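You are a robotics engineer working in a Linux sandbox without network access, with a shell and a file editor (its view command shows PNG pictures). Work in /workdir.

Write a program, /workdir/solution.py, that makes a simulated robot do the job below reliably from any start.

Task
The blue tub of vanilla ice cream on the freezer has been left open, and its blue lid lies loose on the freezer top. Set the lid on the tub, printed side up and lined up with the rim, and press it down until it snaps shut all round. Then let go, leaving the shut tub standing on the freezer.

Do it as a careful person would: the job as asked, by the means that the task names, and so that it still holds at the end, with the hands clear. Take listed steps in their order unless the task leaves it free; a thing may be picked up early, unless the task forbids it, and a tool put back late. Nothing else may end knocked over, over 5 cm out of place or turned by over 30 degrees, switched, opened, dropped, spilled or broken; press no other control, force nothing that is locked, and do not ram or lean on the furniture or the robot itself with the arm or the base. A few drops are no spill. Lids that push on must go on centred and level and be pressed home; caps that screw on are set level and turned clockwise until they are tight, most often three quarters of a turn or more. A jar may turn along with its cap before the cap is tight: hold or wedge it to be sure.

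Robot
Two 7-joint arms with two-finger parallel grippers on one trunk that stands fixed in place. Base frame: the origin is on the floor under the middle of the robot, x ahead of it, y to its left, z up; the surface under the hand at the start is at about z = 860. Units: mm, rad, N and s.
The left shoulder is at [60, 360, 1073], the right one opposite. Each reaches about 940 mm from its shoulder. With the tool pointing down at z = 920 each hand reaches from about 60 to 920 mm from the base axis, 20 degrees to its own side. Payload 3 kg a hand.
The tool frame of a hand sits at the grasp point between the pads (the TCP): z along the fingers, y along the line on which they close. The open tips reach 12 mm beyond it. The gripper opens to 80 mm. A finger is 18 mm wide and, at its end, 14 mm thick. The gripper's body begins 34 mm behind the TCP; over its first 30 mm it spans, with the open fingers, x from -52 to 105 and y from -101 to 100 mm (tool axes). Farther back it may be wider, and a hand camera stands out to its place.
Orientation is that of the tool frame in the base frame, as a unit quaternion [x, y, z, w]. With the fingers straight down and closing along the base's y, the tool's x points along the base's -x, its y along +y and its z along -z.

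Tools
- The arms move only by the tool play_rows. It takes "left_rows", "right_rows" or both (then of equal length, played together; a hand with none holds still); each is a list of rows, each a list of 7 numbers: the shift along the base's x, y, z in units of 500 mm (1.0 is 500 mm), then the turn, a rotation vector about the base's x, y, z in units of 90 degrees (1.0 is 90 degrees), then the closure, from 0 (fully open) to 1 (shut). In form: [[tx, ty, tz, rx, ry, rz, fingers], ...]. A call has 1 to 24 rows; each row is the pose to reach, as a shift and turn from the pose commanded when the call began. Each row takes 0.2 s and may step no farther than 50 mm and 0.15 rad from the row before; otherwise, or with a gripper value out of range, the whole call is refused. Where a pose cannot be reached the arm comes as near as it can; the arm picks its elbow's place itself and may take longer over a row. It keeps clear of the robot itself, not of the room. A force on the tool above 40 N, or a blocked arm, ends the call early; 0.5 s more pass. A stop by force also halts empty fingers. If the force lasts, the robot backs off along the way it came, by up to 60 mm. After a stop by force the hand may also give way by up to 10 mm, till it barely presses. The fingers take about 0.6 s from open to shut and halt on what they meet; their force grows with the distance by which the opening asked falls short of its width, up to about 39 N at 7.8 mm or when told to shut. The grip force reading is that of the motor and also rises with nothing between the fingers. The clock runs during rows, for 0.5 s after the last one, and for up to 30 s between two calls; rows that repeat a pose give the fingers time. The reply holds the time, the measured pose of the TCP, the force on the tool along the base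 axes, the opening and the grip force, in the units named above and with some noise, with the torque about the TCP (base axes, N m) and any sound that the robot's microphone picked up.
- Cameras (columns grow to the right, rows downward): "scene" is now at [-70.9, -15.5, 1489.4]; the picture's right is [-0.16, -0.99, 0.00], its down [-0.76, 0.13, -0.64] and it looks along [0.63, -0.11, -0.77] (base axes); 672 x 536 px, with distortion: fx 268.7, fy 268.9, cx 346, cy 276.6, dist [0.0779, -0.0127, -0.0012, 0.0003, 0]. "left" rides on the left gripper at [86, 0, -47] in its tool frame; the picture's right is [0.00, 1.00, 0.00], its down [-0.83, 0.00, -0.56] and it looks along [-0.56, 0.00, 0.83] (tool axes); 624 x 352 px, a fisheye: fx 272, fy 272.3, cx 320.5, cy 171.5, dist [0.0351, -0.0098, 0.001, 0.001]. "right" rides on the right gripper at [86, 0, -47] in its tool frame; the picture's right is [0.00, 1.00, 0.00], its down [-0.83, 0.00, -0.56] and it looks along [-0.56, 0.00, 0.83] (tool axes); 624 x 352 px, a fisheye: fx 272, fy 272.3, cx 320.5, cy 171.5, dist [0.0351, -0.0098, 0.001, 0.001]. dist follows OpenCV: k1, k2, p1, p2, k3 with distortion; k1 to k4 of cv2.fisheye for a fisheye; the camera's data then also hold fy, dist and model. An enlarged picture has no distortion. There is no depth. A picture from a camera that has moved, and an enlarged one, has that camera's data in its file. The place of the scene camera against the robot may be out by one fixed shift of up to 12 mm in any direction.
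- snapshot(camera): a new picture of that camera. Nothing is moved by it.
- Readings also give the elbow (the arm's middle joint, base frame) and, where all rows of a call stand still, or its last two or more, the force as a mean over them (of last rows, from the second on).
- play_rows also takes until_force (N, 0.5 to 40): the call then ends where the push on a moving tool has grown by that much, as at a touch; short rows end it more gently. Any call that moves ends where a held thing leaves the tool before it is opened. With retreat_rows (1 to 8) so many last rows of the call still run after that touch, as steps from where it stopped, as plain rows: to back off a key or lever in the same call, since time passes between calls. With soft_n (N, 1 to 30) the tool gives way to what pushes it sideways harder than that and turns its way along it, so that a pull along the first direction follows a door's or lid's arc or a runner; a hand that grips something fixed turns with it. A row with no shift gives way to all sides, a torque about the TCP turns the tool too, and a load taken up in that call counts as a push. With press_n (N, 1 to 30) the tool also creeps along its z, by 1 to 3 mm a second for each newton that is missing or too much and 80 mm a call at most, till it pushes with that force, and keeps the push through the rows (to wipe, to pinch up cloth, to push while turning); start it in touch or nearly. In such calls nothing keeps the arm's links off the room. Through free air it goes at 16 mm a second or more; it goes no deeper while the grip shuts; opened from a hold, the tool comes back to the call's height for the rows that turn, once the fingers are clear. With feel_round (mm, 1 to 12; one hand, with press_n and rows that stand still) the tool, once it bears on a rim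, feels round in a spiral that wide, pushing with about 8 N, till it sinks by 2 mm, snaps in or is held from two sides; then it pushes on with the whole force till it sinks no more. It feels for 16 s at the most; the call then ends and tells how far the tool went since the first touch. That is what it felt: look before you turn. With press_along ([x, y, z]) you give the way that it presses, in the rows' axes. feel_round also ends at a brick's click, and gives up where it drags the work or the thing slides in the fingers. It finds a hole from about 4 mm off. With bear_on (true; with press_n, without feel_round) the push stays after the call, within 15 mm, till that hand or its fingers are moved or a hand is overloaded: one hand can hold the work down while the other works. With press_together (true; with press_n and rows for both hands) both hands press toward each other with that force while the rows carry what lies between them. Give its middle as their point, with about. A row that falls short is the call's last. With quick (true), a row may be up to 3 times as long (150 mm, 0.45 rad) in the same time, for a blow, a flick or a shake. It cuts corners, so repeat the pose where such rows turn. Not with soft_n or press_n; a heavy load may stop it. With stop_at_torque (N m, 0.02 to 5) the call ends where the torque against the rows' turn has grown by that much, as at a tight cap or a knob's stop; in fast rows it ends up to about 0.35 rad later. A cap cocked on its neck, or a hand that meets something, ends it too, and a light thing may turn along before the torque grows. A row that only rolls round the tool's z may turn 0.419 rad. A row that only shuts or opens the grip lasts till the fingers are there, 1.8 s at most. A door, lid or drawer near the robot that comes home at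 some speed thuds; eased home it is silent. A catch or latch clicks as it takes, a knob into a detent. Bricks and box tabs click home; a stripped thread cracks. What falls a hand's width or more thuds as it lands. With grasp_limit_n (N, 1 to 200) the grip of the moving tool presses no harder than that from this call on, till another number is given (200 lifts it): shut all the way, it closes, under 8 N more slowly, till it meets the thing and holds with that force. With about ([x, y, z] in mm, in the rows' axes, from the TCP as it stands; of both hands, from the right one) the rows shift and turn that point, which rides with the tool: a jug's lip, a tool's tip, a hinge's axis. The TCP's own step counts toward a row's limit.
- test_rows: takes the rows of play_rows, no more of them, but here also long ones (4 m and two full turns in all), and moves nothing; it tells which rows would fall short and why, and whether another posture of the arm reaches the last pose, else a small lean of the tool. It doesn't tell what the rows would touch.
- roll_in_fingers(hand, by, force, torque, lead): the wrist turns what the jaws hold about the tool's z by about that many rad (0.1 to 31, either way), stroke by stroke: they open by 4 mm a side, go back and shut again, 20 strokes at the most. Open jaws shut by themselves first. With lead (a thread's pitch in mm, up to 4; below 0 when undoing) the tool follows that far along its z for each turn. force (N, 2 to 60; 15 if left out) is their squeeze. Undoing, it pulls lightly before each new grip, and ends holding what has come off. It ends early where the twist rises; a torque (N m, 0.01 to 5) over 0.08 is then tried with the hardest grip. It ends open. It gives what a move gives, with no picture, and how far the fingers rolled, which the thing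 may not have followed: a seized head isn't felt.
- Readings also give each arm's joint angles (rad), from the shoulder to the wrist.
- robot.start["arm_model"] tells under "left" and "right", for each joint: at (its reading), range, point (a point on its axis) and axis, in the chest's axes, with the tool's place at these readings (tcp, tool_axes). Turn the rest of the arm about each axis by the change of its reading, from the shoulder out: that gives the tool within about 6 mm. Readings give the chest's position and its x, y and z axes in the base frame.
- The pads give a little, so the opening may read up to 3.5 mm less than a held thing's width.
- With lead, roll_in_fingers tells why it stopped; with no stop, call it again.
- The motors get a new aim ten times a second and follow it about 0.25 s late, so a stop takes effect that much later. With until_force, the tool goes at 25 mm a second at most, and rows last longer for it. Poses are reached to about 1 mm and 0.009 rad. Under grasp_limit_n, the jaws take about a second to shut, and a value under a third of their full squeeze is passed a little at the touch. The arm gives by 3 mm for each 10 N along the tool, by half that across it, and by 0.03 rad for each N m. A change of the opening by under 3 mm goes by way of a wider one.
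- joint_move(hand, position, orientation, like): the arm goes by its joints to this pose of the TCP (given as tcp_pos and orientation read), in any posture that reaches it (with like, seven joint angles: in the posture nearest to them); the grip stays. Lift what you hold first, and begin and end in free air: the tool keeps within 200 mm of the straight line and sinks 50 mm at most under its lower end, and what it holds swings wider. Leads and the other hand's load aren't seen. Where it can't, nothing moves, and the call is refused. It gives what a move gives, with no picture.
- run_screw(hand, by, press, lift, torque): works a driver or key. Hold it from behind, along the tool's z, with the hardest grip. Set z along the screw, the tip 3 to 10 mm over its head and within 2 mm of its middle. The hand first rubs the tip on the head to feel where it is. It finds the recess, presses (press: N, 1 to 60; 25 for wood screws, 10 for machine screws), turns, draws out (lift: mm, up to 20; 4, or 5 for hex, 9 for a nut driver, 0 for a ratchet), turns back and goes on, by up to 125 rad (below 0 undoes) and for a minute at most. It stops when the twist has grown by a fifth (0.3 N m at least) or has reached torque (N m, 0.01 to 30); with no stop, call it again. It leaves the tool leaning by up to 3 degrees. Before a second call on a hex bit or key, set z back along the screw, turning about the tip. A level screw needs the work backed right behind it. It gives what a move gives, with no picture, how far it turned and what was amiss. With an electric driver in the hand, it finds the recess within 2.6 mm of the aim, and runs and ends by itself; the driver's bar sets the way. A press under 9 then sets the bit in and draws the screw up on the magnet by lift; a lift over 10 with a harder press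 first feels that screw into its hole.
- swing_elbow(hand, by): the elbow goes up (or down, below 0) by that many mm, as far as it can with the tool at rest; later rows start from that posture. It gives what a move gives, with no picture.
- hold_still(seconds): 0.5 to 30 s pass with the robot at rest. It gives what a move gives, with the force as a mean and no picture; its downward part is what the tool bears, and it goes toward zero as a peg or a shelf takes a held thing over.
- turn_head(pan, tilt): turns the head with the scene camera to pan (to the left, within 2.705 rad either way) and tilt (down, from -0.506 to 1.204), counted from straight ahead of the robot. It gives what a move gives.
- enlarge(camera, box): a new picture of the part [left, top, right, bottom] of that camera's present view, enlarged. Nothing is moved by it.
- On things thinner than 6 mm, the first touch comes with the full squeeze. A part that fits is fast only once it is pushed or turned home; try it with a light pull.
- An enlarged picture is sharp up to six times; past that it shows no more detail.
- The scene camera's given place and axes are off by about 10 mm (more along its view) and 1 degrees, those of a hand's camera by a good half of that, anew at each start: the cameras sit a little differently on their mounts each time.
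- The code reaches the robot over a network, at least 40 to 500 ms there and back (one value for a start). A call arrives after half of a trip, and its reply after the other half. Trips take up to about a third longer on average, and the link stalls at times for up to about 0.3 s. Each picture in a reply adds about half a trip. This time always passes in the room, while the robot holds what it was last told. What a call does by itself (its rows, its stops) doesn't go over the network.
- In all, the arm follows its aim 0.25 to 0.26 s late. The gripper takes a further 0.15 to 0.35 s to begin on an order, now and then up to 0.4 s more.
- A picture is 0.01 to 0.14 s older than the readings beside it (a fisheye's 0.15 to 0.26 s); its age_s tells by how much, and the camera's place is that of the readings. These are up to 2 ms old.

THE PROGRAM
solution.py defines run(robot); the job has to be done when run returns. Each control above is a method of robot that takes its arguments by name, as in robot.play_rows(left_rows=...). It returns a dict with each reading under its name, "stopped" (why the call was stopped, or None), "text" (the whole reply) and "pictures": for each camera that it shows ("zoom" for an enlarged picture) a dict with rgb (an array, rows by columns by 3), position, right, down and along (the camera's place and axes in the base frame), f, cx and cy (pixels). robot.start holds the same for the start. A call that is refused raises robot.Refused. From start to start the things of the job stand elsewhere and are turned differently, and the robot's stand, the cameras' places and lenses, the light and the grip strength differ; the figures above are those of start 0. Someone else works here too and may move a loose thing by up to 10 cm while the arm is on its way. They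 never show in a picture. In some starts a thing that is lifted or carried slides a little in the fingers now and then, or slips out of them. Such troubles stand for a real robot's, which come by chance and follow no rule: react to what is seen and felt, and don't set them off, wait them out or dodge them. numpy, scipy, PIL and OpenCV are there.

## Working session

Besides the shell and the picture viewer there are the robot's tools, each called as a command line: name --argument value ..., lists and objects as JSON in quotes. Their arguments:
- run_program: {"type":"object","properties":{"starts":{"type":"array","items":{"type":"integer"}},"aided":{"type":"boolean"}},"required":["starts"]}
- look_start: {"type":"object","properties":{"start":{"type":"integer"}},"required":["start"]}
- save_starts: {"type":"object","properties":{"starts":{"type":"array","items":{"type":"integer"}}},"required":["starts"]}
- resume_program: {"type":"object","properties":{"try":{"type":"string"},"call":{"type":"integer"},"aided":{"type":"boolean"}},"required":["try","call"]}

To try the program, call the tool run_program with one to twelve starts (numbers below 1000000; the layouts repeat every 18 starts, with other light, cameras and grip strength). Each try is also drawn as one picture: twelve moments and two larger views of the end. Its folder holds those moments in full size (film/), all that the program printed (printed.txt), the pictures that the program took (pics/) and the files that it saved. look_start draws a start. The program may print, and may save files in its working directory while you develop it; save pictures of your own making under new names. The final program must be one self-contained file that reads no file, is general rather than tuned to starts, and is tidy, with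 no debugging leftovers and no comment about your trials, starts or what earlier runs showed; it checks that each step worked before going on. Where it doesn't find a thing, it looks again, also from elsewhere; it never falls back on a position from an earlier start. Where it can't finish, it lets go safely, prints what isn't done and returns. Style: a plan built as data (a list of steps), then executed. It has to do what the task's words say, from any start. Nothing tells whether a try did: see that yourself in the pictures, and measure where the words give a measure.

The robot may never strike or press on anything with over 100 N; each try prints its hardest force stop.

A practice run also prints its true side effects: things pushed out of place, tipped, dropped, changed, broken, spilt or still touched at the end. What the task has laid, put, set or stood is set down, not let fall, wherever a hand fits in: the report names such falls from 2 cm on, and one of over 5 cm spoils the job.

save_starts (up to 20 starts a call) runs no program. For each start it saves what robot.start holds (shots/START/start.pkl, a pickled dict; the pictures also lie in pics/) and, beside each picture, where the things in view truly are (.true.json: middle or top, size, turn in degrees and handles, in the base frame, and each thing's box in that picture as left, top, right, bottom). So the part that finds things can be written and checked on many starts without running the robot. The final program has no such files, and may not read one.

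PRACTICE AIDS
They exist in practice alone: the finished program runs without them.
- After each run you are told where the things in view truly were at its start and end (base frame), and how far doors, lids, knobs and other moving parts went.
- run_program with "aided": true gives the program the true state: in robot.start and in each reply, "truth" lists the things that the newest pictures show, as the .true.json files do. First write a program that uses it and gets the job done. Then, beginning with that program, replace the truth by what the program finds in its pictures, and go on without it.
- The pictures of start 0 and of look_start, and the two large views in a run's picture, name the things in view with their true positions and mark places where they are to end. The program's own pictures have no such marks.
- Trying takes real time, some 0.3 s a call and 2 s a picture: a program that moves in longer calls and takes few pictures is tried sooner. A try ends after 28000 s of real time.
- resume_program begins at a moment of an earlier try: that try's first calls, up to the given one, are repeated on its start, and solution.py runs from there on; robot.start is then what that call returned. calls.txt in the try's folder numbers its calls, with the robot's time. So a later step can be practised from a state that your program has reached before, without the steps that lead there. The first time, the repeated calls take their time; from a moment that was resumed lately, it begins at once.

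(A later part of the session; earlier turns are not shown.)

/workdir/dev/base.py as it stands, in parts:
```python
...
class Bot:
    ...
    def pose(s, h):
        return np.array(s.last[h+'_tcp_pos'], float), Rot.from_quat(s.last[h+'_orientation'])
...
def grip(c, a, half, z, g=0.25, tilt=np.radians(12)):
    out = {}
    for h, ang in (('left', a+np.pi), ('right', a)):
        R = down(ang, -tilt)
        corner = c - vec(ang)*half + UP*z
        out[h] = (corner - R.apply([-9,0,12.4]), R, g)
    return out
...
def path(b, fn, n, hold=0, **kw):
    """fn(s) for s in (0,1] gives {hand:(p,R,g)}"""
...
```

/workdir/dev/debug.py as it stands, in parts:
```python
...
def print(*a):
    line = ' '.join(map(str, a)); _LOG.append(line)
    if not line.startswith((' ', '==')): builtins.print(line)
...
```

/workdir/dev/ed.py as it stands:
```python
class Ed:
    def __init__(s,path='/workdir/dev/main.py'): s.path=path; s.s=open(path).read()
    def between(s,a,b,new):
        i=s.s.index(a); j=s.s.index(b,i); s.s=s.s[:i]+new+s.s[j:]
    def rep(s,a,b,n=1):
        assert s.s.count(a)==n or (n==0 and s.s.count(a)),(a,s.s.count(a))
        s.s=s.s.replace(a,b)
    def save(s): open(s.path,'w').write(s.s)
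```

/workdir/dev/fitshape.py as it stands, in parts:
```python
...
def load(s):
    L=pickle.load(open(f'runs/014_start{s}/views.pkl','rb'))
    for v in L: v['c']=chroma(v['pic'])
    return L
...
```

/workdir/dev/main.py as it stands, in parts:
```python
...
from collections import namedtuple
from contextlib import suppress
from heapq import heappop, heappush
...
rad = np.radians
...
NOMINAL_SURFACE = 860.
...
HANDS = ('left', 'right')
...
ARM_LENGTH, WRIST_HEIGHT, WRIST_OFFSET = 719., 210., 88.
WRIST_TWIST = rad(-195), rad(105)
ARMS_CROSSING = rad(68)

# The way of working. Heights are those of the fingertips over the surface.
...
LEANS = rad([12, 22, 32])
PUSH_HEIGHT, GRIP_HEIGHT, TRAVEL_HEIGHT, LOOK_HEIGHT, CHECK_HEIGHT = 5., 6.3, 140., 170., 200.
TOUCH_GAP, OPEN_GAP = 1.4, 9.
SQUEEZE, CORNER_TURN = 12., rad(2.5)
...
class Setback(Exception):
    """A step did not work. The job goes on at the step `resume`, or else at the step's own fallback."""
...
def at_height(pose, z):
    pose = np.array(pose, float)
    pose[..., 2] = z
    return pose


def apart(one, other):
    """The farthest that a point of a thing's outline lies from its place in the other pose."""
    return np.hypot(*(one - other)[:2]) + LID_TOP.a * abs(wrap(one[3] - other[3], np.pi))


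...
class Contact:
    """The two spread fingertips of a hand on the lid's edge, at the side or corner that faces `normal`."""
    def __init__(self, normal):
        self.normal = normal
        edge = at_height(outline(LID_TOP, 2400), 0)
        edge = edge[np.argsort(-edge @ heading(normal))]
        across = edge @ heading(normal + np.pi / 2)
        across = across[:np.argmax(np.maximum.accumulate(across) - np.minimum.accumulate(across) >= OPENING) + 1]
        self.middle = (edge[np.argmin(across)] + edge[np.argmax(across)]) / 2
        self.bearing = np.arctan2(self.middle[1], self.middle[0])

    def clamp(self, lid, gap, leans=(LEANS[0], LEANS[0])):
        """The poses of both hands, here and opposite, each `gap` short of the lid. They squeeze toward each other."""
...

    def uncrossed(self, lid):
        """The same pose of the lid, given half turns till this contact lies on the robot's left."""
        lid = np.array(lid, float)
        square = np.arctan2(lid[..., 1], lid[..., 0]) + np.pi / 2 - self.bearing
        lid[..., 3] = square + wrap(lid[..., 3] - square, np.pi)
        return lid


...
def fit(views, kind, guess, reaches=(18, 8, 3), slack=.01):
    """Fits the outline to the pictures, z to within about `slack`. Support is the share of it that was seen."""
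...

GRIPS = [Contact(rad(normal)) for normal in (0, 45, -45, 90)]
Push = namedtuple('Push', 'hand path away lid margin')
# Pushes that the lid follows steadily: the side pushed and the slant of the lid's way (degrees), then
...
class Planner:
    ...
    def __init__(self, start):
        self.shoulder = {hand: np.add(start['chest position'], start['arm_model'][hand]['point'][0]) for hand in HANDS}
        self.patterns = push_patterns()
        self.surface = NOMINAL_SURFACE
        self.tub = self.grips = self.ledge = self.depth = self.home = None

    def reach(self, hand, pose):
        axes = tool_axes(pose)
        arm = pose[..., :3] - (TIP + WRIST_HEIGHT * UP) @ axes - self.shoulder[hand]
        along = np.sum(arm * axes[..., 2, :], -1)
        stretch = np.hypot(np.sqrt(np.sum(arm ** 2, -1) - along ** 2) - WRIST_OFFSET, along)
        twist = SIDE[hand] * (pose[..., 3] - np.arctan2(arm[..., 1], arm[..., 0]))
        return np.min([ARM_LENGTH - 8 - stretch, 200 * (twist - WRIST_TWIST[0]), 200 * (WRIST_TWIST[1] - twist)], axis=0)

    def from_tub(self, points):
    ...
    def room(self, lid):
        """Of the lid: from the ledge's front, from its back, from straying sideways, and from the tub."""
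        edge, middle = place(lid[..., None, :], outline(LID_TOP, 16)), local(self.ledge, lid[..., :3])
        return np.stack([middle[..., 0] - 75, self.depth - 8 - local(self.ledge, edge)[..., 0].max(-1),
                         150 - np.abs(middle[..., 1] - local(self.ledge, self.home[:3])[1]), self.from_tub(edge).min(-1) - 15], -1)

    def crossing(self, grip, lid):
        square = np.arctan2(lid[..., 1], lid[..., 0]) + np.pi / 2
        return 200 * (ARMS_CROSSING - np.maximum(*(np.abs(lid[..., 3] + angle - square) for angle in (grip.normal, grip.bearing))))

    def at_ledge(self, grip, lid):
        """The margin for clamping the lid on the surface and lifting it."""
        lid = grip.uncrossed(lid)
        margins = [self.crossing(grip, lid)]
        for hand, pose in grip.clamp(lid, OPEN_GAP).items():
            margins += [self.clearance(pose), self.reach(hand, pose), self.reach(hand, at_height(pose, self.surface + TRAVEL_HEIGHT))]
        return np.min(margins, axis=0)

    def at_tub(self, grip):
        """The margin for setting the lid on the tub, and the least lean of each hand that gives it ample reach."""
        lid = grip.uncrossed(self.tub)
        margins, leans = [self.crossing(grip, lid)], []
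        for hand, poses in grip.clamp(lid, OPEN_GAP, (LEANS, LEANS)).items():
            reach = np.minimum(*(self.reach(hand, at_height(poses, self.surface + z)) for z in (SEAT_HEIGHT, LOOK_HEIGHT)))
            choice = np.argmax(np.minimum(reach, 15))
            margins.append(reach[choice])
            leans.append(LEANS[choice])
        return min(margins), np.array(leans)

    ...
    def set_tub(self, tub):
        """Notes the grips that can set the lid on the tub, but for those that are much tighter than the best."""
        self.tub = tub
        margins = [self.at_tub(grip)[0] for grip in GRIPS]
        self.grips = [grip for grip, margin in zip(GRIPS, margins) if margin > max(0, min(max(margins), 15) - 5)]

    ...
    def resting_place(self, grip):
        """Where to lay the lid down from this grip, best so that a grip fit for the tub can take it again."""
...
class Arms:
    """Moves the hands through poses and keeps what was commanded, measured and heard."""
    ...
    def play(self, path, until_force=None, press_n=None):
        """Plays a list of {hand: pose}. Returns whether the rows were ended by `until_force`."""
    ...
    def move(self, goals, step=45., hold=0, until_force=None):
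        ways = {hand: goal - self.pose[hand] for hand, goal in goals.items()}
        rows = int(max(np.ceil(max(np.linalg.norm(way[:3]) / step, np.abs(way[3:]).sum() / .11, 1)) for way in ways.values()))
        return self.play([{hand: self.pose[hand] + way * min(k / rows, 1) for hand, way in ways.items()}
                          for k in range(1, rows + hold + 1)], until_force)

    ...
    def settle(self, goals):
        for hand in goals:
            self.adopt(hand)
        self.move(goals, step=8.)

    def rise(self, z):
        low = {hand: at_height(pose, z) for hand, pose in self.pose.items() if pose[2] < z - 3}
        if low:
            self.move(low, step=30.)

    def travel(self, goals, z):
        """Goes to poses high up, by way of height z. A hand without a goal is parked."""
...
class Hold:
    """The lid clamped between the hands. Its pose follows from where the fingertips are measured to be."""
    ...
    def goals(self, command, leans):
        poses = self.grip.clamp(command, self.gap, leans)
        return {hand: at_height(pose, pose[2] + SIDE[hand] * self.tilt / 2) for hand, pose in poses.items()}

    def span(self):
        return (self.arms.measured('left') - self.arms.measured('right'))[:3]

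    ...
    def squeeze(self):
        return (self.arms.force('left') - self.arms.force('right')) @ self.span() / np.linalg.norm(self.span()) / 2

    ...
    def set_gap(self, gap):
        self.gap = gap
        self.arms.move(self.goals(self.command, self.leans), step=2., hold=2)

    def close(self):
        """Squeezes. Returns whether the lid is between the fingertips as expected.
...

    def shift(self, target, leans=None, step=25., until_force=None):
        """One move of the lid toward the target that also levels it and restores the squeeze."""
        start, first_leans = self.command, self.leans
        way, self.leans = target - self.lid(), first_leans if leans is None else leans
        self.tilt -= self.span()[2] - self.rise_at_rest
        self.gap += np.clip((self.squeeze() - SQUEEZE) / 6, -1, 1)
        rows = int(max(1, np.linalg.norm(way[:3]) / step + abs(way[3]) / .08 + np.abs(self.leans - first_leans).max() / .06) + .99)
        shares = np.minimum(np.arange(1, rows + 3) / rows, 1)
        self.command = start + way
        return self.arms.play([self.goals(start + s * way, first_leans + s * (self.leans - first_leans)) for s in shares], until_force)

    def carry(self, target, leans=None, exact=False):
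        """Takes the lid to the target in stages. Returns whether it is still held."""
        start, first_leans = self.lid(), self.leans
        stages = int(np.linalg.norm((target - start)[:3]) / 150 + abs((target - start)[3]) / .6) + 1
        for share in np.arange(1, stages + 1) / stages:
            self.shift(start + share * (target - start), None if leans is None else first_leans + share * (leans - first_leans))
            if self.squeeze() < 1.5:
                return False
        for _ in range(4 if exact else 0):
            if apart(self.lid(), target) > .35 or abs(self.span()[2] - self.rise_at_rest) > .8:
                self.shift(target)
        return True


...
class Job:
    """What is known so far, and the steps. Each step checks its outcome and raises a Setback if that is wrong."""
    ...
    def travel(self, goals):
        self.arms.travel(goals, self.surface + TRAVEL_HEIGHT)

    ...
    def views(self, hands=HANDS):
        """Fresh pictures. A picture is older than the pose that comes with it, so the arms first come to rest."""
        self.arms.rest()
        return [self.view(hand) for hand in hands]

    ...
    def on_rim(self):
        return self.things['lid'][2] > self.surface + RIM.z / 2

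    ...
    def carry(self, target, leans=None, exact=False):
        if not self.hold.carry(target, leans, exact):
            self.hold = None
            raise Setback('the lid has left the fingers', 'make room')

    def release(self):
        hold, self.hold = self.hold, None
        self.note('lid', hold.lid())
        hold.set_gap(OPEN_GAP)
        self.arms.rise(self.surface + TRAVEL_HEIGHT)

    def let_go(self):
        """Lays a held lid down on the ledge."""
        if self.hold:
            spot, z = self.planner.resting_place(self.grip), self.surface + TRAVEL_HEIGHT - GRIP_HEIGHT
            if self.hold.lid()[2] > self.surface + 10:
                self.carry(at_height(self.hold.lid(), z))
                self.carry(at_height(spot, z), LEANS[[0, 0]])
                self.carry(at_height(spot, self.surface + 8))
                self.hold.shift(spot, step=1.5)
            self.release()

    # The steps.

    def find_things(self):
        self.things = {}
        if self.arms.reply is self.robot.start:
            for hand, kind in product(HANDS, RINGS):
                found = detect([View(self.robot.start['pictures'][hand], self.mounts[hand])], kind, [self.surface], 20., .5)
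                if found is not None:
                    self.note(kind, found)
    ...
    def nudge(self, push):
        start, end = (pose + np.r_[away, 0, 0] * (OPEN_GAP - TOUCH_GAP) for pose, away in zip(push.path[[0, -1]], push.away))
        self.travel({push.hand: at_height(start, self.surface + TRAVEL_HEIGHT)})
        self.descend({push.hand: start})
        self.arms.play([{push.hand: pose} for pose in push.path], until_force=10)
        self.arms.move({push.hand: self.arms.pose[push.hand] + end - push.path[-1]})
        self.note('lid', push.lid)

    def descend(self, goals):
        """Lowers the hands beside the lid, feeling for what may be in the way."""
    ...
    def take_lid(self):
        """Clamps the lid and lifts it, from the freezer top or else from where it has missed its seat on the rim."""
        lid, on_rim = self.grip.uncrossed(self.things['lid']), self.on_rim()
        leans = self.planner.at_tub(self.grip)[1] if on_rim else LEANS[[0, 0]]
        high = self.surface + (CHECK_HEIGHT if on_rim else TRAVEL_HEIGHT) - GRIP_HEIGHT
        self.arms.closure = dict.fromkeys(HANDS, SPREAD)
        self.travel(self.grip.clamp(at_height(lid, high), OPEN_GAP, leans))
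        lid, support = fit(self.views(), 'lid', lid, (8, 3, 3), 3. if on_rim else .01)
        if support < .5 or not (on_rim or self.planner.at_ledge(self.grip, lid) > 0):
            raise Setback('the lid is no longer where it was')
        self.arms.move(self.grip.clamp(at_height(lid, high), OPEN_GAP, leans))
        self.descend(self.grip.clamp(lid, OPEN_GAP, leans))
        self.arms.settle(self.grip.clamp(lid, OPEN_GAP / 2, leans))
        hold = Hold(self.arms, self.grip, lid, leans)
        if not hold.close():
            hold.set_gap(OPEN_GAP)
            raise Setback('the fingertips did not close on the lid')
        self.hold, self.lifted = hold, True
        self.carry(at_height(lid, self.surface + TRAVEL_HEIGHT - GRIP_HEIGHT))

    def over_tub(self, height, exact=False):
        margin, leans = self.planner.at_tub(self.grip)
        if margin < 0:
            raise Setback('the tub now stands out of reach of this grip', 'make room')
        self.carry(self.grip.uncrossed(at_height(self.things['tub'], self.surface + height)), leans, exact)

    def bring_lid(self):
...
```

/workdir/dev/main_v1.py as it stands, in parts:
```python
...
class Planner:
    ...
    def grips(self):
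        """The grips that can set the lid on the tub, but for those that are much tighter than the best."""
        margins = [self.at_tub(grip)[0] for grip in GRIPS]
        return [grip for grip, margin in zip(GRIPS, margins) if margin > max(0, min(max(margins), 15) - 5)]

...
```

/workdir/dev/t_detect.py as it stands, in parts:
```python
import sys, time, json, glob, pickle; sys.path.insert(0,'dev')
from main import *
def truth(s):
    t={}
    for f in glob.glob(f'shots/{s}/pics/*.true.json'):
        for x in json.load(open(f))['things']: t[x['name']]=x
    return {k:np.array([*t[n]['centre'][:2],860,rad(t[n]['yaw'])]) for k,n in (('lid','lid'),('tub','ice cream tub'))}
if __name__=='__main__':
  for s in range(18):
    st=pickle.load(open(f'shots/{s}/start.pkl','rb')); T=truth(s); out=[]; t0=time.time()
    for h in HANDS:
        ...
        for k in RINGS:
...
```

run_program --starts '[23]' --aided true

```text
start 23: the program ran to its end; ended at 500 s after 443 calls; force stops 0; side effects: none; picture: runs/026_start23/film.png
truly, at the start (base frame, mm): ice cream tub middle [648.0, 167.0, 905.0], turned 9.0 degrees; lid middle [700.0, -150.0, 865.0], turned -90.0 degrees
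truly, at the end (base frame, mm): ice cream tub middle [648.0, 167.0, 905.0], turned 9.0 degrees; lid middle [700.0, -150.0, 865.0], turned -90.0 degrees; left freezer lid middle [1064.0, -3.0, 827.0], turned to -0.0 degrees (shut 0.0, open 56.0); left chest thermostat dial middle [486.0, -70.0, 668.0], turned to 90.0 degrees (shut 0.0, open 180.0)
truly, parts that move: left chest thermostat dial turns from 0 (shut) to 180 (open) degrees: 90 at the start, 90 to 90 on the way, 90 at the end; left freezer lid turns from 0 (shut) to 56 (open) degrees: -0 at the start, -0 to -0 on the way, -0 at the end; left carton flap turns from 0 (shut) to 190 (open) degrees: 234.1 at the start, 234.1 to 234.1 on the way, 234.1 at the end; front carton flap turns from 0 (shut) to 190 (open) degrees: 255.9 at the start, 255.9 to 255.9 on the way, 255.9 at the end
(600, -100, 1000) 90 -68:far -55:22/up99,92 -35:46/up99,99 0:99/up99,99 35:50/up99,99 50:30/up99,99 60:22/up72,99 68:14/up52,99
(600, -100, 1000) -45 -68:far -55:set -35:99/up99,99 0:99/up99,99 35:99/up99,99 50:58/up99,99 60:50/up99,99 68:42/up99,99
(600, -100, 1000) 45 -68:far -55:set -35:99/up99,99 0:99/up99,99 35:99/up99,99 50:99/up99,99 60:58/up99,99 68:50/up99,99
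(600, -100, 1000) 0 -68:far -55:far -35:set 0:99/up99,99 35:99/up99,99 50:99/up99,99 60:58/up99,99 68:46/up99,99
(600, -220, 1000) 90 -68:far -55:far -35:far 0:99/up99,99 35:34/up99,99 50:14/up52,99 60:6/up8,99 68:-14/up4,99
(600, -220, 1000) -45 -68:far -55:far -35:far 0:99/up99,99 35:42/up99,99 50:46/up99,99 60:34/up99,99 68:18/up56,99
(600, -220, 1000) 45 -68:far -55:far -35:far 0:99/up99,99 35:99/up99,99 50:99/up99,99 60:99/up99,99 68:99/up99,99
(600, -220, 1000) 0 -68:far -55:far -35:far 0:99/up99,99 35:99/up99,99 50:99/up99,99 60:99/up99,99 68:99/up99,99
(680, 120, 1000) 90 -68:34/up99,99 -55:66/up99,99 -35:99/up99,99 0:99/up99,99 35:far 50:far 60:far 68:far
(680, 120, 1000) -45 -68:99/up99,99 -55:99/up99,99 -35:99/up99,99 0:99/up99,99 35:far 50:far 60:far 68:far
(680, 120, 1000) 45 -68:99/up99,99 -55:99/up99,99 -35:99/up99,99 0:99/up99,99 35:far 50:far 60:far 68:far
(680, 120, 1000) 0 -68:99/up99,99 -55:set -35:99/up99,99 0:99/up99,99 35:far 50:far 60:far 68:far
```

```bash
cd /workdir && cat > /tmp/e1.py <<'EOF'
import sys; sys.path.insert(0,'dev')
from ed import Ed
e=Ed()
e.rep("from contextlib import suppress","from contextlib import contextmanager, suppress")
e.rep("ARMS_CROSSING = rad(68)\n","")
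e.rep("""GRIPS = [Contact(rad(normal)) for normal in (0, 45, -45, 90)]
""","""GRIPS = [Grip(0, 68, LEANS), Grip(45, 62, LEANS), Grip(-45, 62, LEANS), Grip(90, 42, LEANS[1:])]
""")
e.rep("""        self.bearing = np.arctan2(self.middle[1], self.middle[0])

    def clamp(""","""

class Grip(Contact):
    \"\"\"The lid between two hands at opposite contacts.

    The closer that brings the hands, the less may the arms cross when upright, and the more they lean when free to.\"\"\"

    def __init__(self, normal, crossing, leans):
        super().__init__(rad(normal))
        self.crossing, self.leans = rad(crossing), leans
        self.bearing = np.arctan2(self.middle[1], self.middle[0])

    def clamp(""")
e.rep("""    def uncrossed(self, lid):""","""    def crossed(self, lid):
        \"\"\"How far the hands are from standing side by side.\"\"\"
        square = np.arctan2(lid[..., 1], lid[..., 0]) + np.pi / 2
        return np.maximum(*(np.abs(lid[..., 3] + angle - square) for angle in (self.normal, self.bearing)))

    def uncrossed(self, lid):""")
e.between("    def crossing(self, grip, lid):","    def at_ledge","")
e.rep("margins = [self.crossing(grip, lid)]","margins = [200 * (grip.crossing - grip.crossed(lid))]")
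e.rep("margins, leans = [self.crossing(grip, lid)], []","margins, leans = [200 * (ARMS_CROSSING - grip.crossed(lid))], []")
e.rep("WRIST_TWIST = rad(-195), rad(105)\n","WRIST_TWIST = rad(-195), rad(105)\nARMS_CROSSING = rad(68)\n")
e.rep("grip.clamp(lid, OPEN_GAP, (LEANS, LEANS))","grip.clamp(lid, OPEN_GAP, (grip.leans, grip.leans))")
e.rep("leans.append(LEANS[choice])","leans.append(grip.leans[choice])")
e.rep("        self.surface = NOMINAL_SURFACE\n","        self.surface, self.failed = NOMINAL_SURFACE, []\n")
e.rep("""        return np.min([ARM_LENGTH - 8 - stretch, 200 * (twist - WRIST_TWIST[0]), 200 * (WRIST_TWIST[1] - twist)], axis=0)
""","""        margins = [ARM_LENGTH - 8 - stretch, 200 * (twist - WRIST_TWIST[0]), 200 * (WRIST_TWIST[1] - twist)]
        margins += [np.linalg.norm((pose - bad) * [1, 1, 0, 180, 180], axis=-1) - 15 for which, bad in self.failed if which == hand]
        return np.min(margins, axis=0)

    @contextmanager
    def attempt(self, goals):
        \"\"\"If the work at these hand poses fails, later plans keep away from them.\"\"\"
        try:
            yield
        except Setback:
            self.failed += goals.items()
            raise
""")
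e.between("    def shift(self, target","    def carry(self, target, leans=None, exact=False):\n        \"\"\"Takes","""    def shift(self, target, leans=None, step=15.):
        \"\"\"One move of the lid toward the target that also levels it and restores the squeeze.\"\"\"
        way, lean = target - self.lid(), 0 * self.leans if leans is None else leans - self.leans
        self.tilt -= self.span()[2] - self.rise_at_rest
        self.gap += np.clip((self.squeeze() - SQUEEZE) / 6, -1, 1)
        rows = int(np.linalg.norm(way[:3]) / step + abs(way[3]) / .08 + np.abs(lean).max() / .06) + 1
        shares = np.minimum(np.arange(1, rows + 3) / rows, 1)
        try:
            self.arms.play([self.goals(self.command + share * way, self.leans + share * lean) for share in shares])
        except Setback:
            self.command, self.leans = self.lid(), np.array([self.arms.pose[hand][4] for hand in HANDS])
            self.gap, self.tilt = TOUCH_GAP, self.span()[2]
            raise
        self.command, self.leans = self.command + way, self.leans + lean

""")
e.between("    def let_go(self):","    # The steps.","""    def let_go(self):
        \"\"\"Lays a held lid down on the ledge: right below, if it has only just left it.\"\"\"
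        if not self.hold:
            return
        spot, high = at_height(self.hold.lid(), self.surface), self.surface + TRAVEL_HEIGHT - GRIP_HEIGHT
        if apart(spot, self.things['lid']) > 10 or self.on_rim():
            spot = self.planner.resting_place(self.grip)
            self.carry(at_height(self.hold.lid(), high))
            self.carry(at_height(spot, high), LEANS[[0, 0]])
        self.carry(spot + [0, 0, 8, 0])
        self.hold.shift(spot, step=1.5)
        self.release()

""")
e.rep("""        self.travel({push.hand: at_height(start, self.surface + TRAVEL_HEIGHT)})
        self.descend({push.hand: start})
        self.arms.play([{push.hand: pose} for pose in push.path], until_force=10)
""","""        with self.planner.attempt({push.hand: start}):
            self.travel({push.hand: at_height(start, self.surface + TRAVEL_HEIGHT)})
            self.descend({push.hand: start})
            self.arms.play([{push.hand: pose} for pose in push.path], until_force=10)
""")
e.between("        self.travel(self.grip.clamp(at_height(lid, high), OPEN_GAP, leans))","    def over_tub","""        with self.planner.attempt(self.grip.clamp(lid, OPEN_GAP, leans)):
            self.travel(self.grip.clamp(at_height(lid, high), OPEN_GAP, leans))
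            lid, support = fit(self.views(), 'lid', lid, (8, 3, 3), 3. if on_rim else .01)
            if support < .5 or not (on_rim or self.planner.at_ledge(self.grip, lid) > 0):
                raise Setback('the lid is no longer where it was')
            self.arms.move(self.grip.clamp(at_height(lid, high), OPEN_GAP, leans))
            self.descend(self.grip.clamp(lid, OPEN_GAP, leans))
            self.arms.settle(self.grip.clamp(lid, OPEN_GAP / 2, leans))
            hold = Hold(self.arms, self.grip, lid, leans)
            if not hold.close():
                hold.set_gap(OPEN_GAP)
                raise Setback('the fingertips did not close on the lid')
            self.hold, self.lifted = hold, True
            self.carry(at_height(lid, self.surface + TRAVEL_HEIGHT - GRIP_HEIGHT))

""")
e.rep("""        self.carry(self.grip.uncrossed(at_height(self.things['tub'], self.surface + height)), leans, exact)
""","""        target = self.grip.uncrossed(at_height(self.things['tub'], self.surface + height))
        with self.planner.attempt(self.grip.clamp(target, OPEN_GAP, leans)):
            self.carry(target, leans, exact)
""")
e.save()
EOF
python3 /tmp/e1.py && python3 dev/t_plan.py 2>&1 | tail -20; cat dev/t_plan.py
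```

```text
0 [0, -45] 1 r0(14)->[-100.  -26.],29 => grip 0 margin 22 tub 91 [12. 12.] 0.0 ['1', '2', '2', '1', '1']
1 [45, 90] 5 r180(22)->[-104.  -13.],0 r180(17)->[-59. -15.],-6 r174(30)->[-117.   -0.],-23 r-23(14)->[-26. -53.],-23 r22(21)->[-86. -98.],-23 => grip 45 margin 30 tub 33 [12. 12.] 6.0 ['5', '5', '5', '4', '6']
2 [0, 45] 1 r90(61)->[  0. -15.],0 => grip 0 margin 23 tub 112 [12. 12.] 0.0 ['1', '1', '1', '1', '1']
3 [0, 45] 0  => grip 0 margin 18 tub 81 [12. 12.] 0.0 ['0', '0', '0', '0', '0']
4 [0, 45] 1 r45(48)->[ -8. -29.],0 => grip 0 margin 26 tub 36 [12. 12.] 0.0 ['1', '1', '1', '1', '1']
5 [90] 2 r0(36)->[-125.  -43.],38 r83(233)->[-120.  -29.],42 => grip 90 margin 21 tub 65 [22. 22.] 1.4 ['2', '2', '2', '2', '2']
6 [0, -45] 1 r45(7)->[-57. -48.],21 => grip 0 margin 25 tub 42 [12. 12.] 0.0 ['1', '1', '2', '1', '1']
7 [45] 1 r180(21)->[-45.   5.],-13 => grip 45 margin 26 tub 69 [12. 12.] 0.0 ['1', '1', '1', '1', '1']
8 [90] 2 r0(14)->[-125.  -43.],38 r83(209)->[-120.  -29.],42 => grip 90 margin 20 tub 135 [22. 22.] 0.5 ['2', '3', '3', '2', '2']
9 [-45] 4 r-45(31)->[-25.  17.],-8 r172(6)->[-115.   20.],4 r139(24)->[-72. -22.],-4 r41(26)->[-122.  -56.],13 => grip -45 margin 20 tub 38 [12. 12.] 3.4 ['4', '4', '4', '4', '4']
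10 [0, -45] 1 r180(80)->[-45.  -5.],13 => grip 0 margin 21 tub 74 [12. 12.] 0.0 ['1', '1', '1', '1', '1']
11 [45] 1 r180(36)->[-45.   5.],-13 => grip 45 margin 26 tub 78 [12. 12.] 0.0 ['1', '1', '1', '1', '1']
12 [45] 2 r-45(39)->[-20.  22.],-4 r-4(17)->[-125.   30.],-4 => grip 45 margin 21 tub 48 [12. 12.] 0.2 ['3', '2', '2', '2', '2']
13 [-45, 90] 1 r0(31)->[-113.  -34.],34 => grip -45 margin 20 tub 52 [12. 12.] 0.0 ['1', '2', '1', '1', '1']
14 [0, -45] 0  => grip 0 margin 24 tub 14 [12. 32.] 0.0 ['0', '0', '0', '0', '0']
15 [-45, 90] 1 r0(48)->[-89. -11.],22 => grip -45 margin 22 tub 49 [12. 12.] 0.0 ['1', '1', '1', '1', '1']
16 [-45] 1 r180(36)->[-45.  -1.],11 => grip -45 margin 22 tub 51 [12. 12.] 0.0 ['1', '1', '2', '1', '1']
17 [-45, 90] 2 r90(16)->[-19. -72.],0 r0(23)->[-122.  -89.],26 => grip -45 margin 32 tub 31 [12. 12.] 0.5 ['2', '2', '2', '2', '2']
(40, 11, 4)
import sys, time, pickle; sys.path.insert(0,'dev')
from main import *
from t_detect import truth
def setup(s):
    st=pickle.load(open(f'shots/{s}/start.pkl','rb')); T=truth(s); P=Planner(st); lid=T['lid']
    P.set_tub(T['tub']); P.home=lid; P.ledge=np.array([lid[0]-202,0,860,0.]); P.depth=266
    return P,lid
def sim(P,lid,rng=None):
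    out=[]; grips=P.grips
    if not grips: return 'NO GRIP'
    for n in range(9):
        p=P.next_push(lid)
        if p is None:
            g=max(grips,key=lambda g:P.at_ledge(g,lid))
            if P.at_ledge(g,lid)<4: return ' '.join(out)+' STUCK'
            return f'{n} '+' '.join(out)+f' => grip {np.degrees(g.normal):.0f} margin {P.at_ledge(g,lid):.0f} tub {P.at_tub(g)[0]:.0f} {np.degrees(P.at_tub(g)[1]).round()}'
        lid=p.lid.copy()
        if rng is not None: lid+=rng.normal(size=4)*[2.5,2.5,0,rad(2)]*(.4+len(p.path)/10)
        out.append(f'{p.hand[0]}{np.degrees(p.path[0,3]):.0f}({p.margin:.0f})->{np.round(lid[:2]-P.home[:2])},{np.degrees(lid[3]-P.home[3]):.0f}')
    return 'LOOP '+' '.join(out)
if __name__=='__main__':
  for s in (map(int,sys.argv[1:]) if sys.argv[1:] else range(18)):
    P,lid=setup(s); t0=time.time()
    print(s,[round(np.degrees(g.normal)) for g in P.grips],sim(P,lid),round(time.time()-t0,1),[sim(P,lid,np.random.default_rng(k)).split(' ')[0] for k in range(5)])
  print(P.patterns[0].shape)
```

```bash
cd /workdir && cat > dev/exp_stress.py <<'EOF'

Hold.squeeze = lambda self: SQUEEZE
def run(robot):
    job = Job(robot); a, P = job.arms, job.planner
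    rng = np.random.default_rng(int(robot.start['left_tcp_pos'][0] * 10))
    T = {t['name']: t for t in robot.start['truth']}
    real = np.array([*T['ice cream tub']['centre'][:2], 860, rad(T['ice cream tub']['yaw'])])
    P.home = np.array([*T['lid']['centre'][:2], 860, 0.]); P.ledge = np.array([P.home[0] - 202, 0, 860, 0.]); P.depth = 266
    ok = 0
    for n in range(16):
        while True:
            tub = real + [rng.uniform(-80, 80), rng.uniform(-100, 100), 0, rng.uniform(-1.6, 1.6)]
            if not 60 < tub[0] - P.ledge[0] < 215: continue
            P.set_tub(tub)
            if not P.grips: continue
            grip = P.grips[rng.integers(len(P.grips))]
            P.tub = real
            lids = np.c_[P.ledge[0] + rng.uniform(75, 200, 60), P.home[1] + rng.uniform(-150, 150, 60), np.full(60, 860.), rng.uniform(0, 3.14, 60)]
            m = np.where(P.room(lids).min(-1) > 0, P.at_ledge(grip, lids), -1)
            if (m > 4).any(): break
        lid = grip.uncrossed(lids[np.argmin(np.where(m > 4, m, 1e9))]); margin = P.at_ledge(grip, lid)
        P.tub = tub; tm, leans = P.at_tub(grip); target = grip.uncrossed(tub)
        stage = 'travel'
        try:
            job.travel(grip.clamp(at_height(lid, 1010), OPEN_GAP)); stage = 'down'
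            a.move(grip.clamp(at_height(lid, 876), OPEN_GAP), step=15.); stage = 'close'
            hold = Hold(a, grip, at_height(lid, 876), LEANS[[0, 0]]); hold.set_gap(0.); hold.offset[2] = -GRIP_HEIGHT; stage = 'lift'
            hold.carry(at_height(lid, 1000)); stage = 'carry'
            hold.carry(at_height(target, 1024), leans); stage = 'lower'
            hold.carry(at_height(target, 985), leans); hold.set_gap(OPEN_GAP); ok += 1
        except Setback as e:
            print(stage, 'grip', round(np.degrees(grip.normal)), 'lid', np.round(lid[:2]), round(np.degrees(lid[3])), 'cross', round(np.degrees(grip.crossed(lid))), 'm', round(margin), 'tub', np.round(tub[:2]), round(np.degrees(grip.crossed(target))), round(tm), np.degrees(leans).round(),
                  [l[l.find('row'):][:110] for l in a.reply['text'].split('\n') if 'short' in l] or e, a.reply['left_joint angles'], a.reply['right_joint angles'])
        a.rise(1030)
    print('ok', ok)
    job.travel({})
EOF
cat dev/main.py dev/exp_stress.py > solution.py
```

```text
(no output)
```

run_program --starts '[23,22,30,33]' --aided true

```text
start 23: the program crashed; ended at 210 s after 75 calls; force stops 0; side effects: none; picture: runs/027_start23/film.png
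truly, at the start (base frame, mm): ice cream tub middle [648.0, 167.0, 905.0], turned 9.0 degrees; lid middle [700.0, -150.0, 865.0], turned -90.0 degrees
truly, at the end (base frame, mm): ice cream tub middle [648.0, 167.0, 905.0], turned 9.0 degrees; lid middle [700.0, -150.0, 865.0], turned -90.0 degrees; left chest thermostat dial middle [486.0, -70.0, 668.0], turned to 90.0 degrees (shut 0.0, open 180.0); left freezer lid middle [1064.0, -3.0, 827.0], turned to -0.0 degrees (shut 0.0, open 56.0)
truly, parts that move: left chest thermostat dial turns from 0 (shut) to 180 (open) degrees: 90 at the start, 90 to 90 on the way, 90 at the end; front carton flap turns from 0 (shut) to 190 (open) degrees: 255.9 at the start, 255.9 to 255.9 on the way, 255.9 at the end; left carton flap turns from 0 (shut) to 190 (open) degrees: 234.1 at the start, 234.1 to 234.1 on the way, 234.1 at the end; left freezer lid turns from 0 (shut) to 56 (open) degrees: -0 at the start, -0 to -0 on the way, -0 at the end
carry grip -45 lid [582. -57.] 167 cross 53 m 9 tub [678. 259.] 33 32 [12. 22.] ['row 7 (row 7: joint 1 at its end (1 is at the shoulder); short by 10.0 mm and 0.017 rad)'] [0.058, 0.113, 0.098, 2.039, 0.232, 0.963, -1.522] [2.857, -1.255, -1.618, 1.346, -1.079, 1.318, -0.571]
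carry grip -45 lid [ 629. -102.] 146 cross 35 m 11 tub [648. 253.] 26 42 [12. 22.] ['row 4 (row 4: joint 1 at its end (1 is at the shoulder); short by 13.0 mm and 0.017 rad)'] [0.019, 0.113, 0.103, 2.035, 0.25, 0.99, -1.607] [2.857, -1.278, -1.59, 1.377, -1.121, 1.302, -0.485]
Traceback (most recent call last):
  File "solution.py", line 1021, in run
    a.rise(1030)
    ~~~~~~^^^^^^
  File "solution.py", line 571, in rise
    self.move(low, step=30.)
    ~~~~~~~~~^^^^^^^^^^^^^^^
  File "solution.py", line 557, in move
    return self.play([{hand: self.pose[hand] + way * min(k / rows, 1) for hand, way in ways.items()}
           ~~~~~~~~~^^^^^^^^^^^^^^^^^^^^^^^^^^^^^^^^^^^^^^^^^^^^^^^^^^^^^^^^^^^^^^^^^^^^^^^^^^^^^^^^
  File "solution.py", line 551, in play
    raise Setback(self.reply['stopped'] or 'a hand did not reach its place')
<run_path>.Setback: a hand did not reach its place

start 22: the program ran to its end; ended at 582 s after 200 calls; force stops 0; side effects: none; picture: runs/027_start22/film.png
truly, at the start (base frame, mm): ice cream tub middle [623.0, 139.0, 905.0], turned 45.0 degrees; lid middle [650.0, -150.0, 865.0], turned -90.0 degrees
truly, at the end (base frame, mm): ice cream tub middle [588.0, 230.0, 905.0], turned 46.0 degrees; lid middle [650.0, -150.0, 865.0], turned -90.0 degrees
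truly, parts that move: left carton flap turns from 0 (shut) to 190 (open) degrees: 234.1 at the start, 234.1 to 234.1 on the way, 234.1 at the end; left chest thermostat dial turns from 0 (shut) to 180 (open) degrees: 90 at the start, 90 to 90 on the way, 90 at the end; left freezer lid turns from 0 (shut) to 56 (open) degrees: -0 at the start, -0 to -0 on the way, -0 at the end; front carton flap turns from 0 (shut) to 190 (open) degrees: 255.9 at the start, 255.9 to 255.9 on the way, 255.9 at the end
carry grip 0 lid [ 601. -279.] 123 cross 58 m 5 tub [613. 120.] 33 22 [12. 12.] ['row 7 (row 7: joint 1 at its end (1 is at the shoulder); short by 8.0 mm and 0.0 rad)'] [0.054, -0.101, 0.332, 2.327, 0.183, 0.724, -0.56] [2.859, -1.225, -1.606, 1.22, -1.028, 1.613, -1.36]
carry grip -45 lid [ 569. -143.] 81 cross 40 m 7 tub [596. 223.] 36 92 [12. 12.] ['row 7 (row 7: joint 1 at its end (1 is at the shoulder); short by 12.0 mm and 0.017 rad)'] [0.408, 0.052, -0.335, 2.084, 0.246, 1.068, -1.93] [2.859, -1.173, -1.585, 1.566, -1.178, 1.351, 0.035]
carry grip 45 lid [530. -96.] 81 cross 47 m 5 tub [620. 209.] 17 52 [12. 12.] ['row 6 (row 6: joint 1 at its end (1 is at the shoulder); short by 12.0 mm and 0.0 rad)'] [-0.232, 0.002, 0.361, 2.185, 0.253, 0.871, -1.255] [2.861, -1.239, -1.56, 1.426, -1.1, 1.473, -0.763]
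ok 13

start 30: the program ran to its end; ended at 515 s after 187 calls; force stops 0; side effects: none; picture: runs/027_start30/film.png
truly, at the start (base frame, mm): ice cream tub middle [743.0, 51.0, 905.0], turned 50.0 degrees; lid middle [750.0, -200.0, 865.0], turned -90.0 degrees
truly, at the end (base frame, mm): ice cream tub middle [744.0, 52.0, 905.0], turned 50.0 degrees; lid middle [750.0, -200.0, 865.0], turned -90.0 degrees
truly, parts that move: left chest thermostat dial turns from 0 (shut) to 180 (open) degrees: 90 at the start, 90 to 90 on the way, 90 at the end; left carton flap turns from 0 (shut) to 190 (open) degrees: 234.1 at the start, 234.1 to 234.1 on the way, 234.1 at the end; front carton flap turns from 0 (shut) to 190 (open) degrees: 255.9 at the start, 255.9 to 255.9 on the way, 255.9 at the end; left freezer lid turns from 0 (shut) to 56 (open) degrees: -0 at the start, -0 to -0 on the way, -0 at the end
carry grip 90 lid [ 705. -216.] 9 cross 26 m 6 tub [744. 106.] 2 17 [22. 32.] ['row 7 (row 7: joint 1 at its end (1 is at the shoulder); short by 5.0 mm and 0.0 rad)'] [-0.367, 0.541, 0.742, 1.632, -0.037, 0.93, -1.108] [2.859, -1.318, -1.646, 1.066, -0.88, 1.335, -1.002]
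carry grip -45 lid [ 664. -254.] 121 cross 22 m 5 tub [673.  72.] 35 19 [12. 12.] ['row 7 (row 7: joint 1 at its end (1 is at the shoulder); short by 14.0 mm and 0.017 rad)'] [-0.564, 0.232, 0.956, 2.026, -0.056, 0.827, -0.747] [2.859, -1.278, -1.573, 1.131, -1.117, 1.595, -1.08]
carry grip -45 lid [ 701. -225.] 142 cross 40 m 15 tub [719. 144.] 52 35 [12. 12.] ['row 8 (row 8: joint 1 at its end (1 is at the shoulder); short by 10.0 mm and 0.017 rad)'] [-0.407, 0.841, 0.935, 1.194, -0.454, 1.457, -1.834] [2.857, -1.232, -1.587, 1.372, -1.279, 1.419, 0.194]
carry grip 0 lid [ 644. -123.] 137 cross 57 m 7 tub [713. 108.] 5 43 [12. 12.] ['row 8 (row 8: joint 1 at its end (1 is at the shoulder); short by 10.0 mm and 0.035 rad)'] [-2.066, -0.6, 2.058, 1.674, 0.792, 1.237, -1.709] [2.861, -1.276, -1.574, 1.166, -1.147, 1.531, -0.777]
carry grip 0 lid [ 626. -216.] 111 cross 40 m 34 tub [676. 104.] 11 37 [12. 12.] ['row 8 (row 8: joint 1 at its end (1 is at the shoulder); short by 14.0 mm and 0.0 rad)'] [-1.709, -0.548, 1.777, 1.936, 0.813, 1.126, -1.491] [2.857, -1.25, -1.597, 1.192, -1.091, 1.545, -0.986]
ok 11

start 33: the program ran to its end; ended at 551 s after 205 calls; force stops 0; side effects: none; picture: runs/027_start33/film.png
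truly, at the start (base frame, mm): ice cream tub middle [668.0, 73.0, 905.0], turned -31.0 degrees; lid middle [700.0, -200.0, 865.0], turned -90.0 degrees
truly, at the end (base frame, mm): ice cream tub middle [657.0, 166.0, 905.0], turned -32.0 degrees; lid middle [700.0, -200.0, 865.0], turned -90.0 degrees
truly, parts that move: left chest thermostat dial turns from 0 (shut) to 180 (open) degrees: 90 at the start, 90 to 90 on the way, 90 at the end; left carton flap turns from 0 (shut) to 190 (open) degrees: 234.1 at the start, 234.1 to 234.1 on the way, 234.1 at the end; front carton flap turns from 0 (shut) to 190 (open) degrees: 255.9 at the start, 255.9 to 255.9 on the way, 255.9 at the end; left freezer lid turns from 0 (shut) to 56 (open) degrees: -0 at the start, -0 to -0 on the way, -0 at the end
lower grip 45 lid [ 611. -295.] 44 cross 25 m 13 tub [643.  77.] 34 45 [12. 12.] ['row 1 (row 1: joint 1 at its end (1 is at the shoulder); short by 13.0 mm and 0.0 rad)'] [0.089, 0.068, 0.26, 2.159, 0.127, 0.738, -0.606] [2.857, -1.234, -1.592, 1.216, -1.049, 1.613, -1.321]
lower grip 0 lid [ 634. -213.] 63 cross 8 m 7 tub [704. 150.] 56 19 [12. 12.] ['row 1 (row 1: joint 1 at its end (1 is at the shoulder); short by 12.0 mm and 0.0 rad)'] [-0.066, 0.738, 0.349, 1.117, -0.059, 1.431, -2.115] [2.857, -1.206, -1.578, 1.484, -1.295, 1.395, 0.412]
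ok 14
```

```bash
cd /workdir && cat > /tmp/j.py <<'EOF'

_play = Arms.play
_L = open('joints.txt', 'w')
def _p(a, path, *x, **k):
    try: return _play(a, path, *x, **k)
    finally:
        print(' | '.join(f"{h[0]} {np.round(a.pose[h] * [1, 1, 1, 57.3, 57.3]).astype(int).tolist()} {np.round(a.reply[h + '_joint angles'], 1).tolist()}" for h in HANDS), file=_L, flush=True)
Arms.play = _p
EOF
sed 's/range(16)/range(5)/' dev/exp_stress.py > /tmp/s5.py; cat dev/main.py /tmp/s5.py /tmp/j.py > solution.py; python3 - <<'EOF'
import pickle
st=pickle.load(open('shots/0/start.pkl','rb'))
m=st['arm_model']['right']
for k,v in m.items(): print(k,v)
print(st['arm_model']['left']['range'])
EOF
```

```text
at [0.1672, -0.02531, 0.08866, 1.86628, 0.00227, 1.30062, 0.25534]
range [[-2.86234, 2.86234], [-1.72788, 1.72788], [-2.86234, 2.86234], [0.10472, 3.03687], [-2.86234, 2.86234], [-0.57596, 3.12414], [-3.64774, 2.07694]]
point [[60.0, -360.0, 0.0], [60.0, -360.0, 0.0], [52.1, -361.3, 315.9], [131.9, -340.5, 318.0], [511.2, -241.3, 295.0], [511.2, -241.3, 295.0], [596.4, -219.1, 188.0]]
axis [[0.0, 0.0, 1.0], [-0.1663, 0.9861, 0.0], [-0.025, -0.0042, 0.9997], [-0.253, 0.9675, -0.0022], [0.9325, 0.2432, -0.2669], [-0.2524, 0.9676, 0.0], [0.0, 0.0, -1.0]]
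slides [False, False, False, False, False, False, False]
tcp [596.4, -219.1, 88.0]
tool_axes [[-1.0, 0.0002, 0.0], [0.0002, 1.0, 0.0], [0.0, 0.0, -1.0]]
[[-2.86234, 2.86234], [-1.72788, 1.72788], [-2.86234, 2.86234], [0.10472, 3.03687], [-2.86234, 2.86234], [-0.57596, 3.12414], [-3.64774, 2.07694]]
```

run_program --starts '[23]' --aided true

```text
start 23: the program ran to its end; ended at 178 s after 63 calls; force stops 0; side effects: none; picture: runs/028_start23/film.png
truly, at the start (base frame, mm): ice cream tub middle [648.0, 167.0, 905.0], turned 9.0 degrees; lid middle [700.0, -150.0, 865.0], turned -90.0 degrees
truly, at the end (base frame, mm): ice cream tub middle [648.0, 167.0, 905.0], turned 9.0 degrees; lid middle [700.0, -150.0, 865.0], turned -90.0 degrees
truly, parts that move: left chest thermostat dial turns from 0 (shut) to 180 (open) degrees: 90 at the start, 90 to 90 on the way, 90 at the end; front carton flap turns from 0 (shut) to 190 (open) degrees: 255.9 at the start, 255.9 to 255.9 on the way, 255.9 at the end; left carton flap turns from 0 (shut) to 190 (open) degrees: 234.1 at the start, 234.1 to 234.1 on the way, 234.1 at the end; left freezer lid turns from 0 (shut) to 56 (open) degrees: -0 at the start, -0 to -0 on the way, -0 at the end
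carry grip -45 lid [582. -57.] 167 cross 53 m 9 tub [678. 259.] 33 32 [12. 22.] ['row 6 (row 6: joint 1 at its end (1 is at the shoulder); short by 3.0 mm and 0.0 rad)'] [0.065, 0.106, 0.108, 2.054, 0.237, 0.946, -1.489] [2.859, -1.267, -1.604, 1.346, -1.094, 1.333, -0.579]
carry grip -45 lid [ 629. -102.] 146 cross 35 m 11 tub [648. 253.] 26 42 [12. 22.] ['row 4 (row 4: joint 1 at its end (1 is at the shoulder); short by 13.0 mm and 0.017 rad)'] [0.017, 0.11, 0.106, 2.04, 0.239, 0.984, -1.597] [2.855, -1.285, -1.583, 1.379, -1.133, 1.306, -0.476]
ok 3
```

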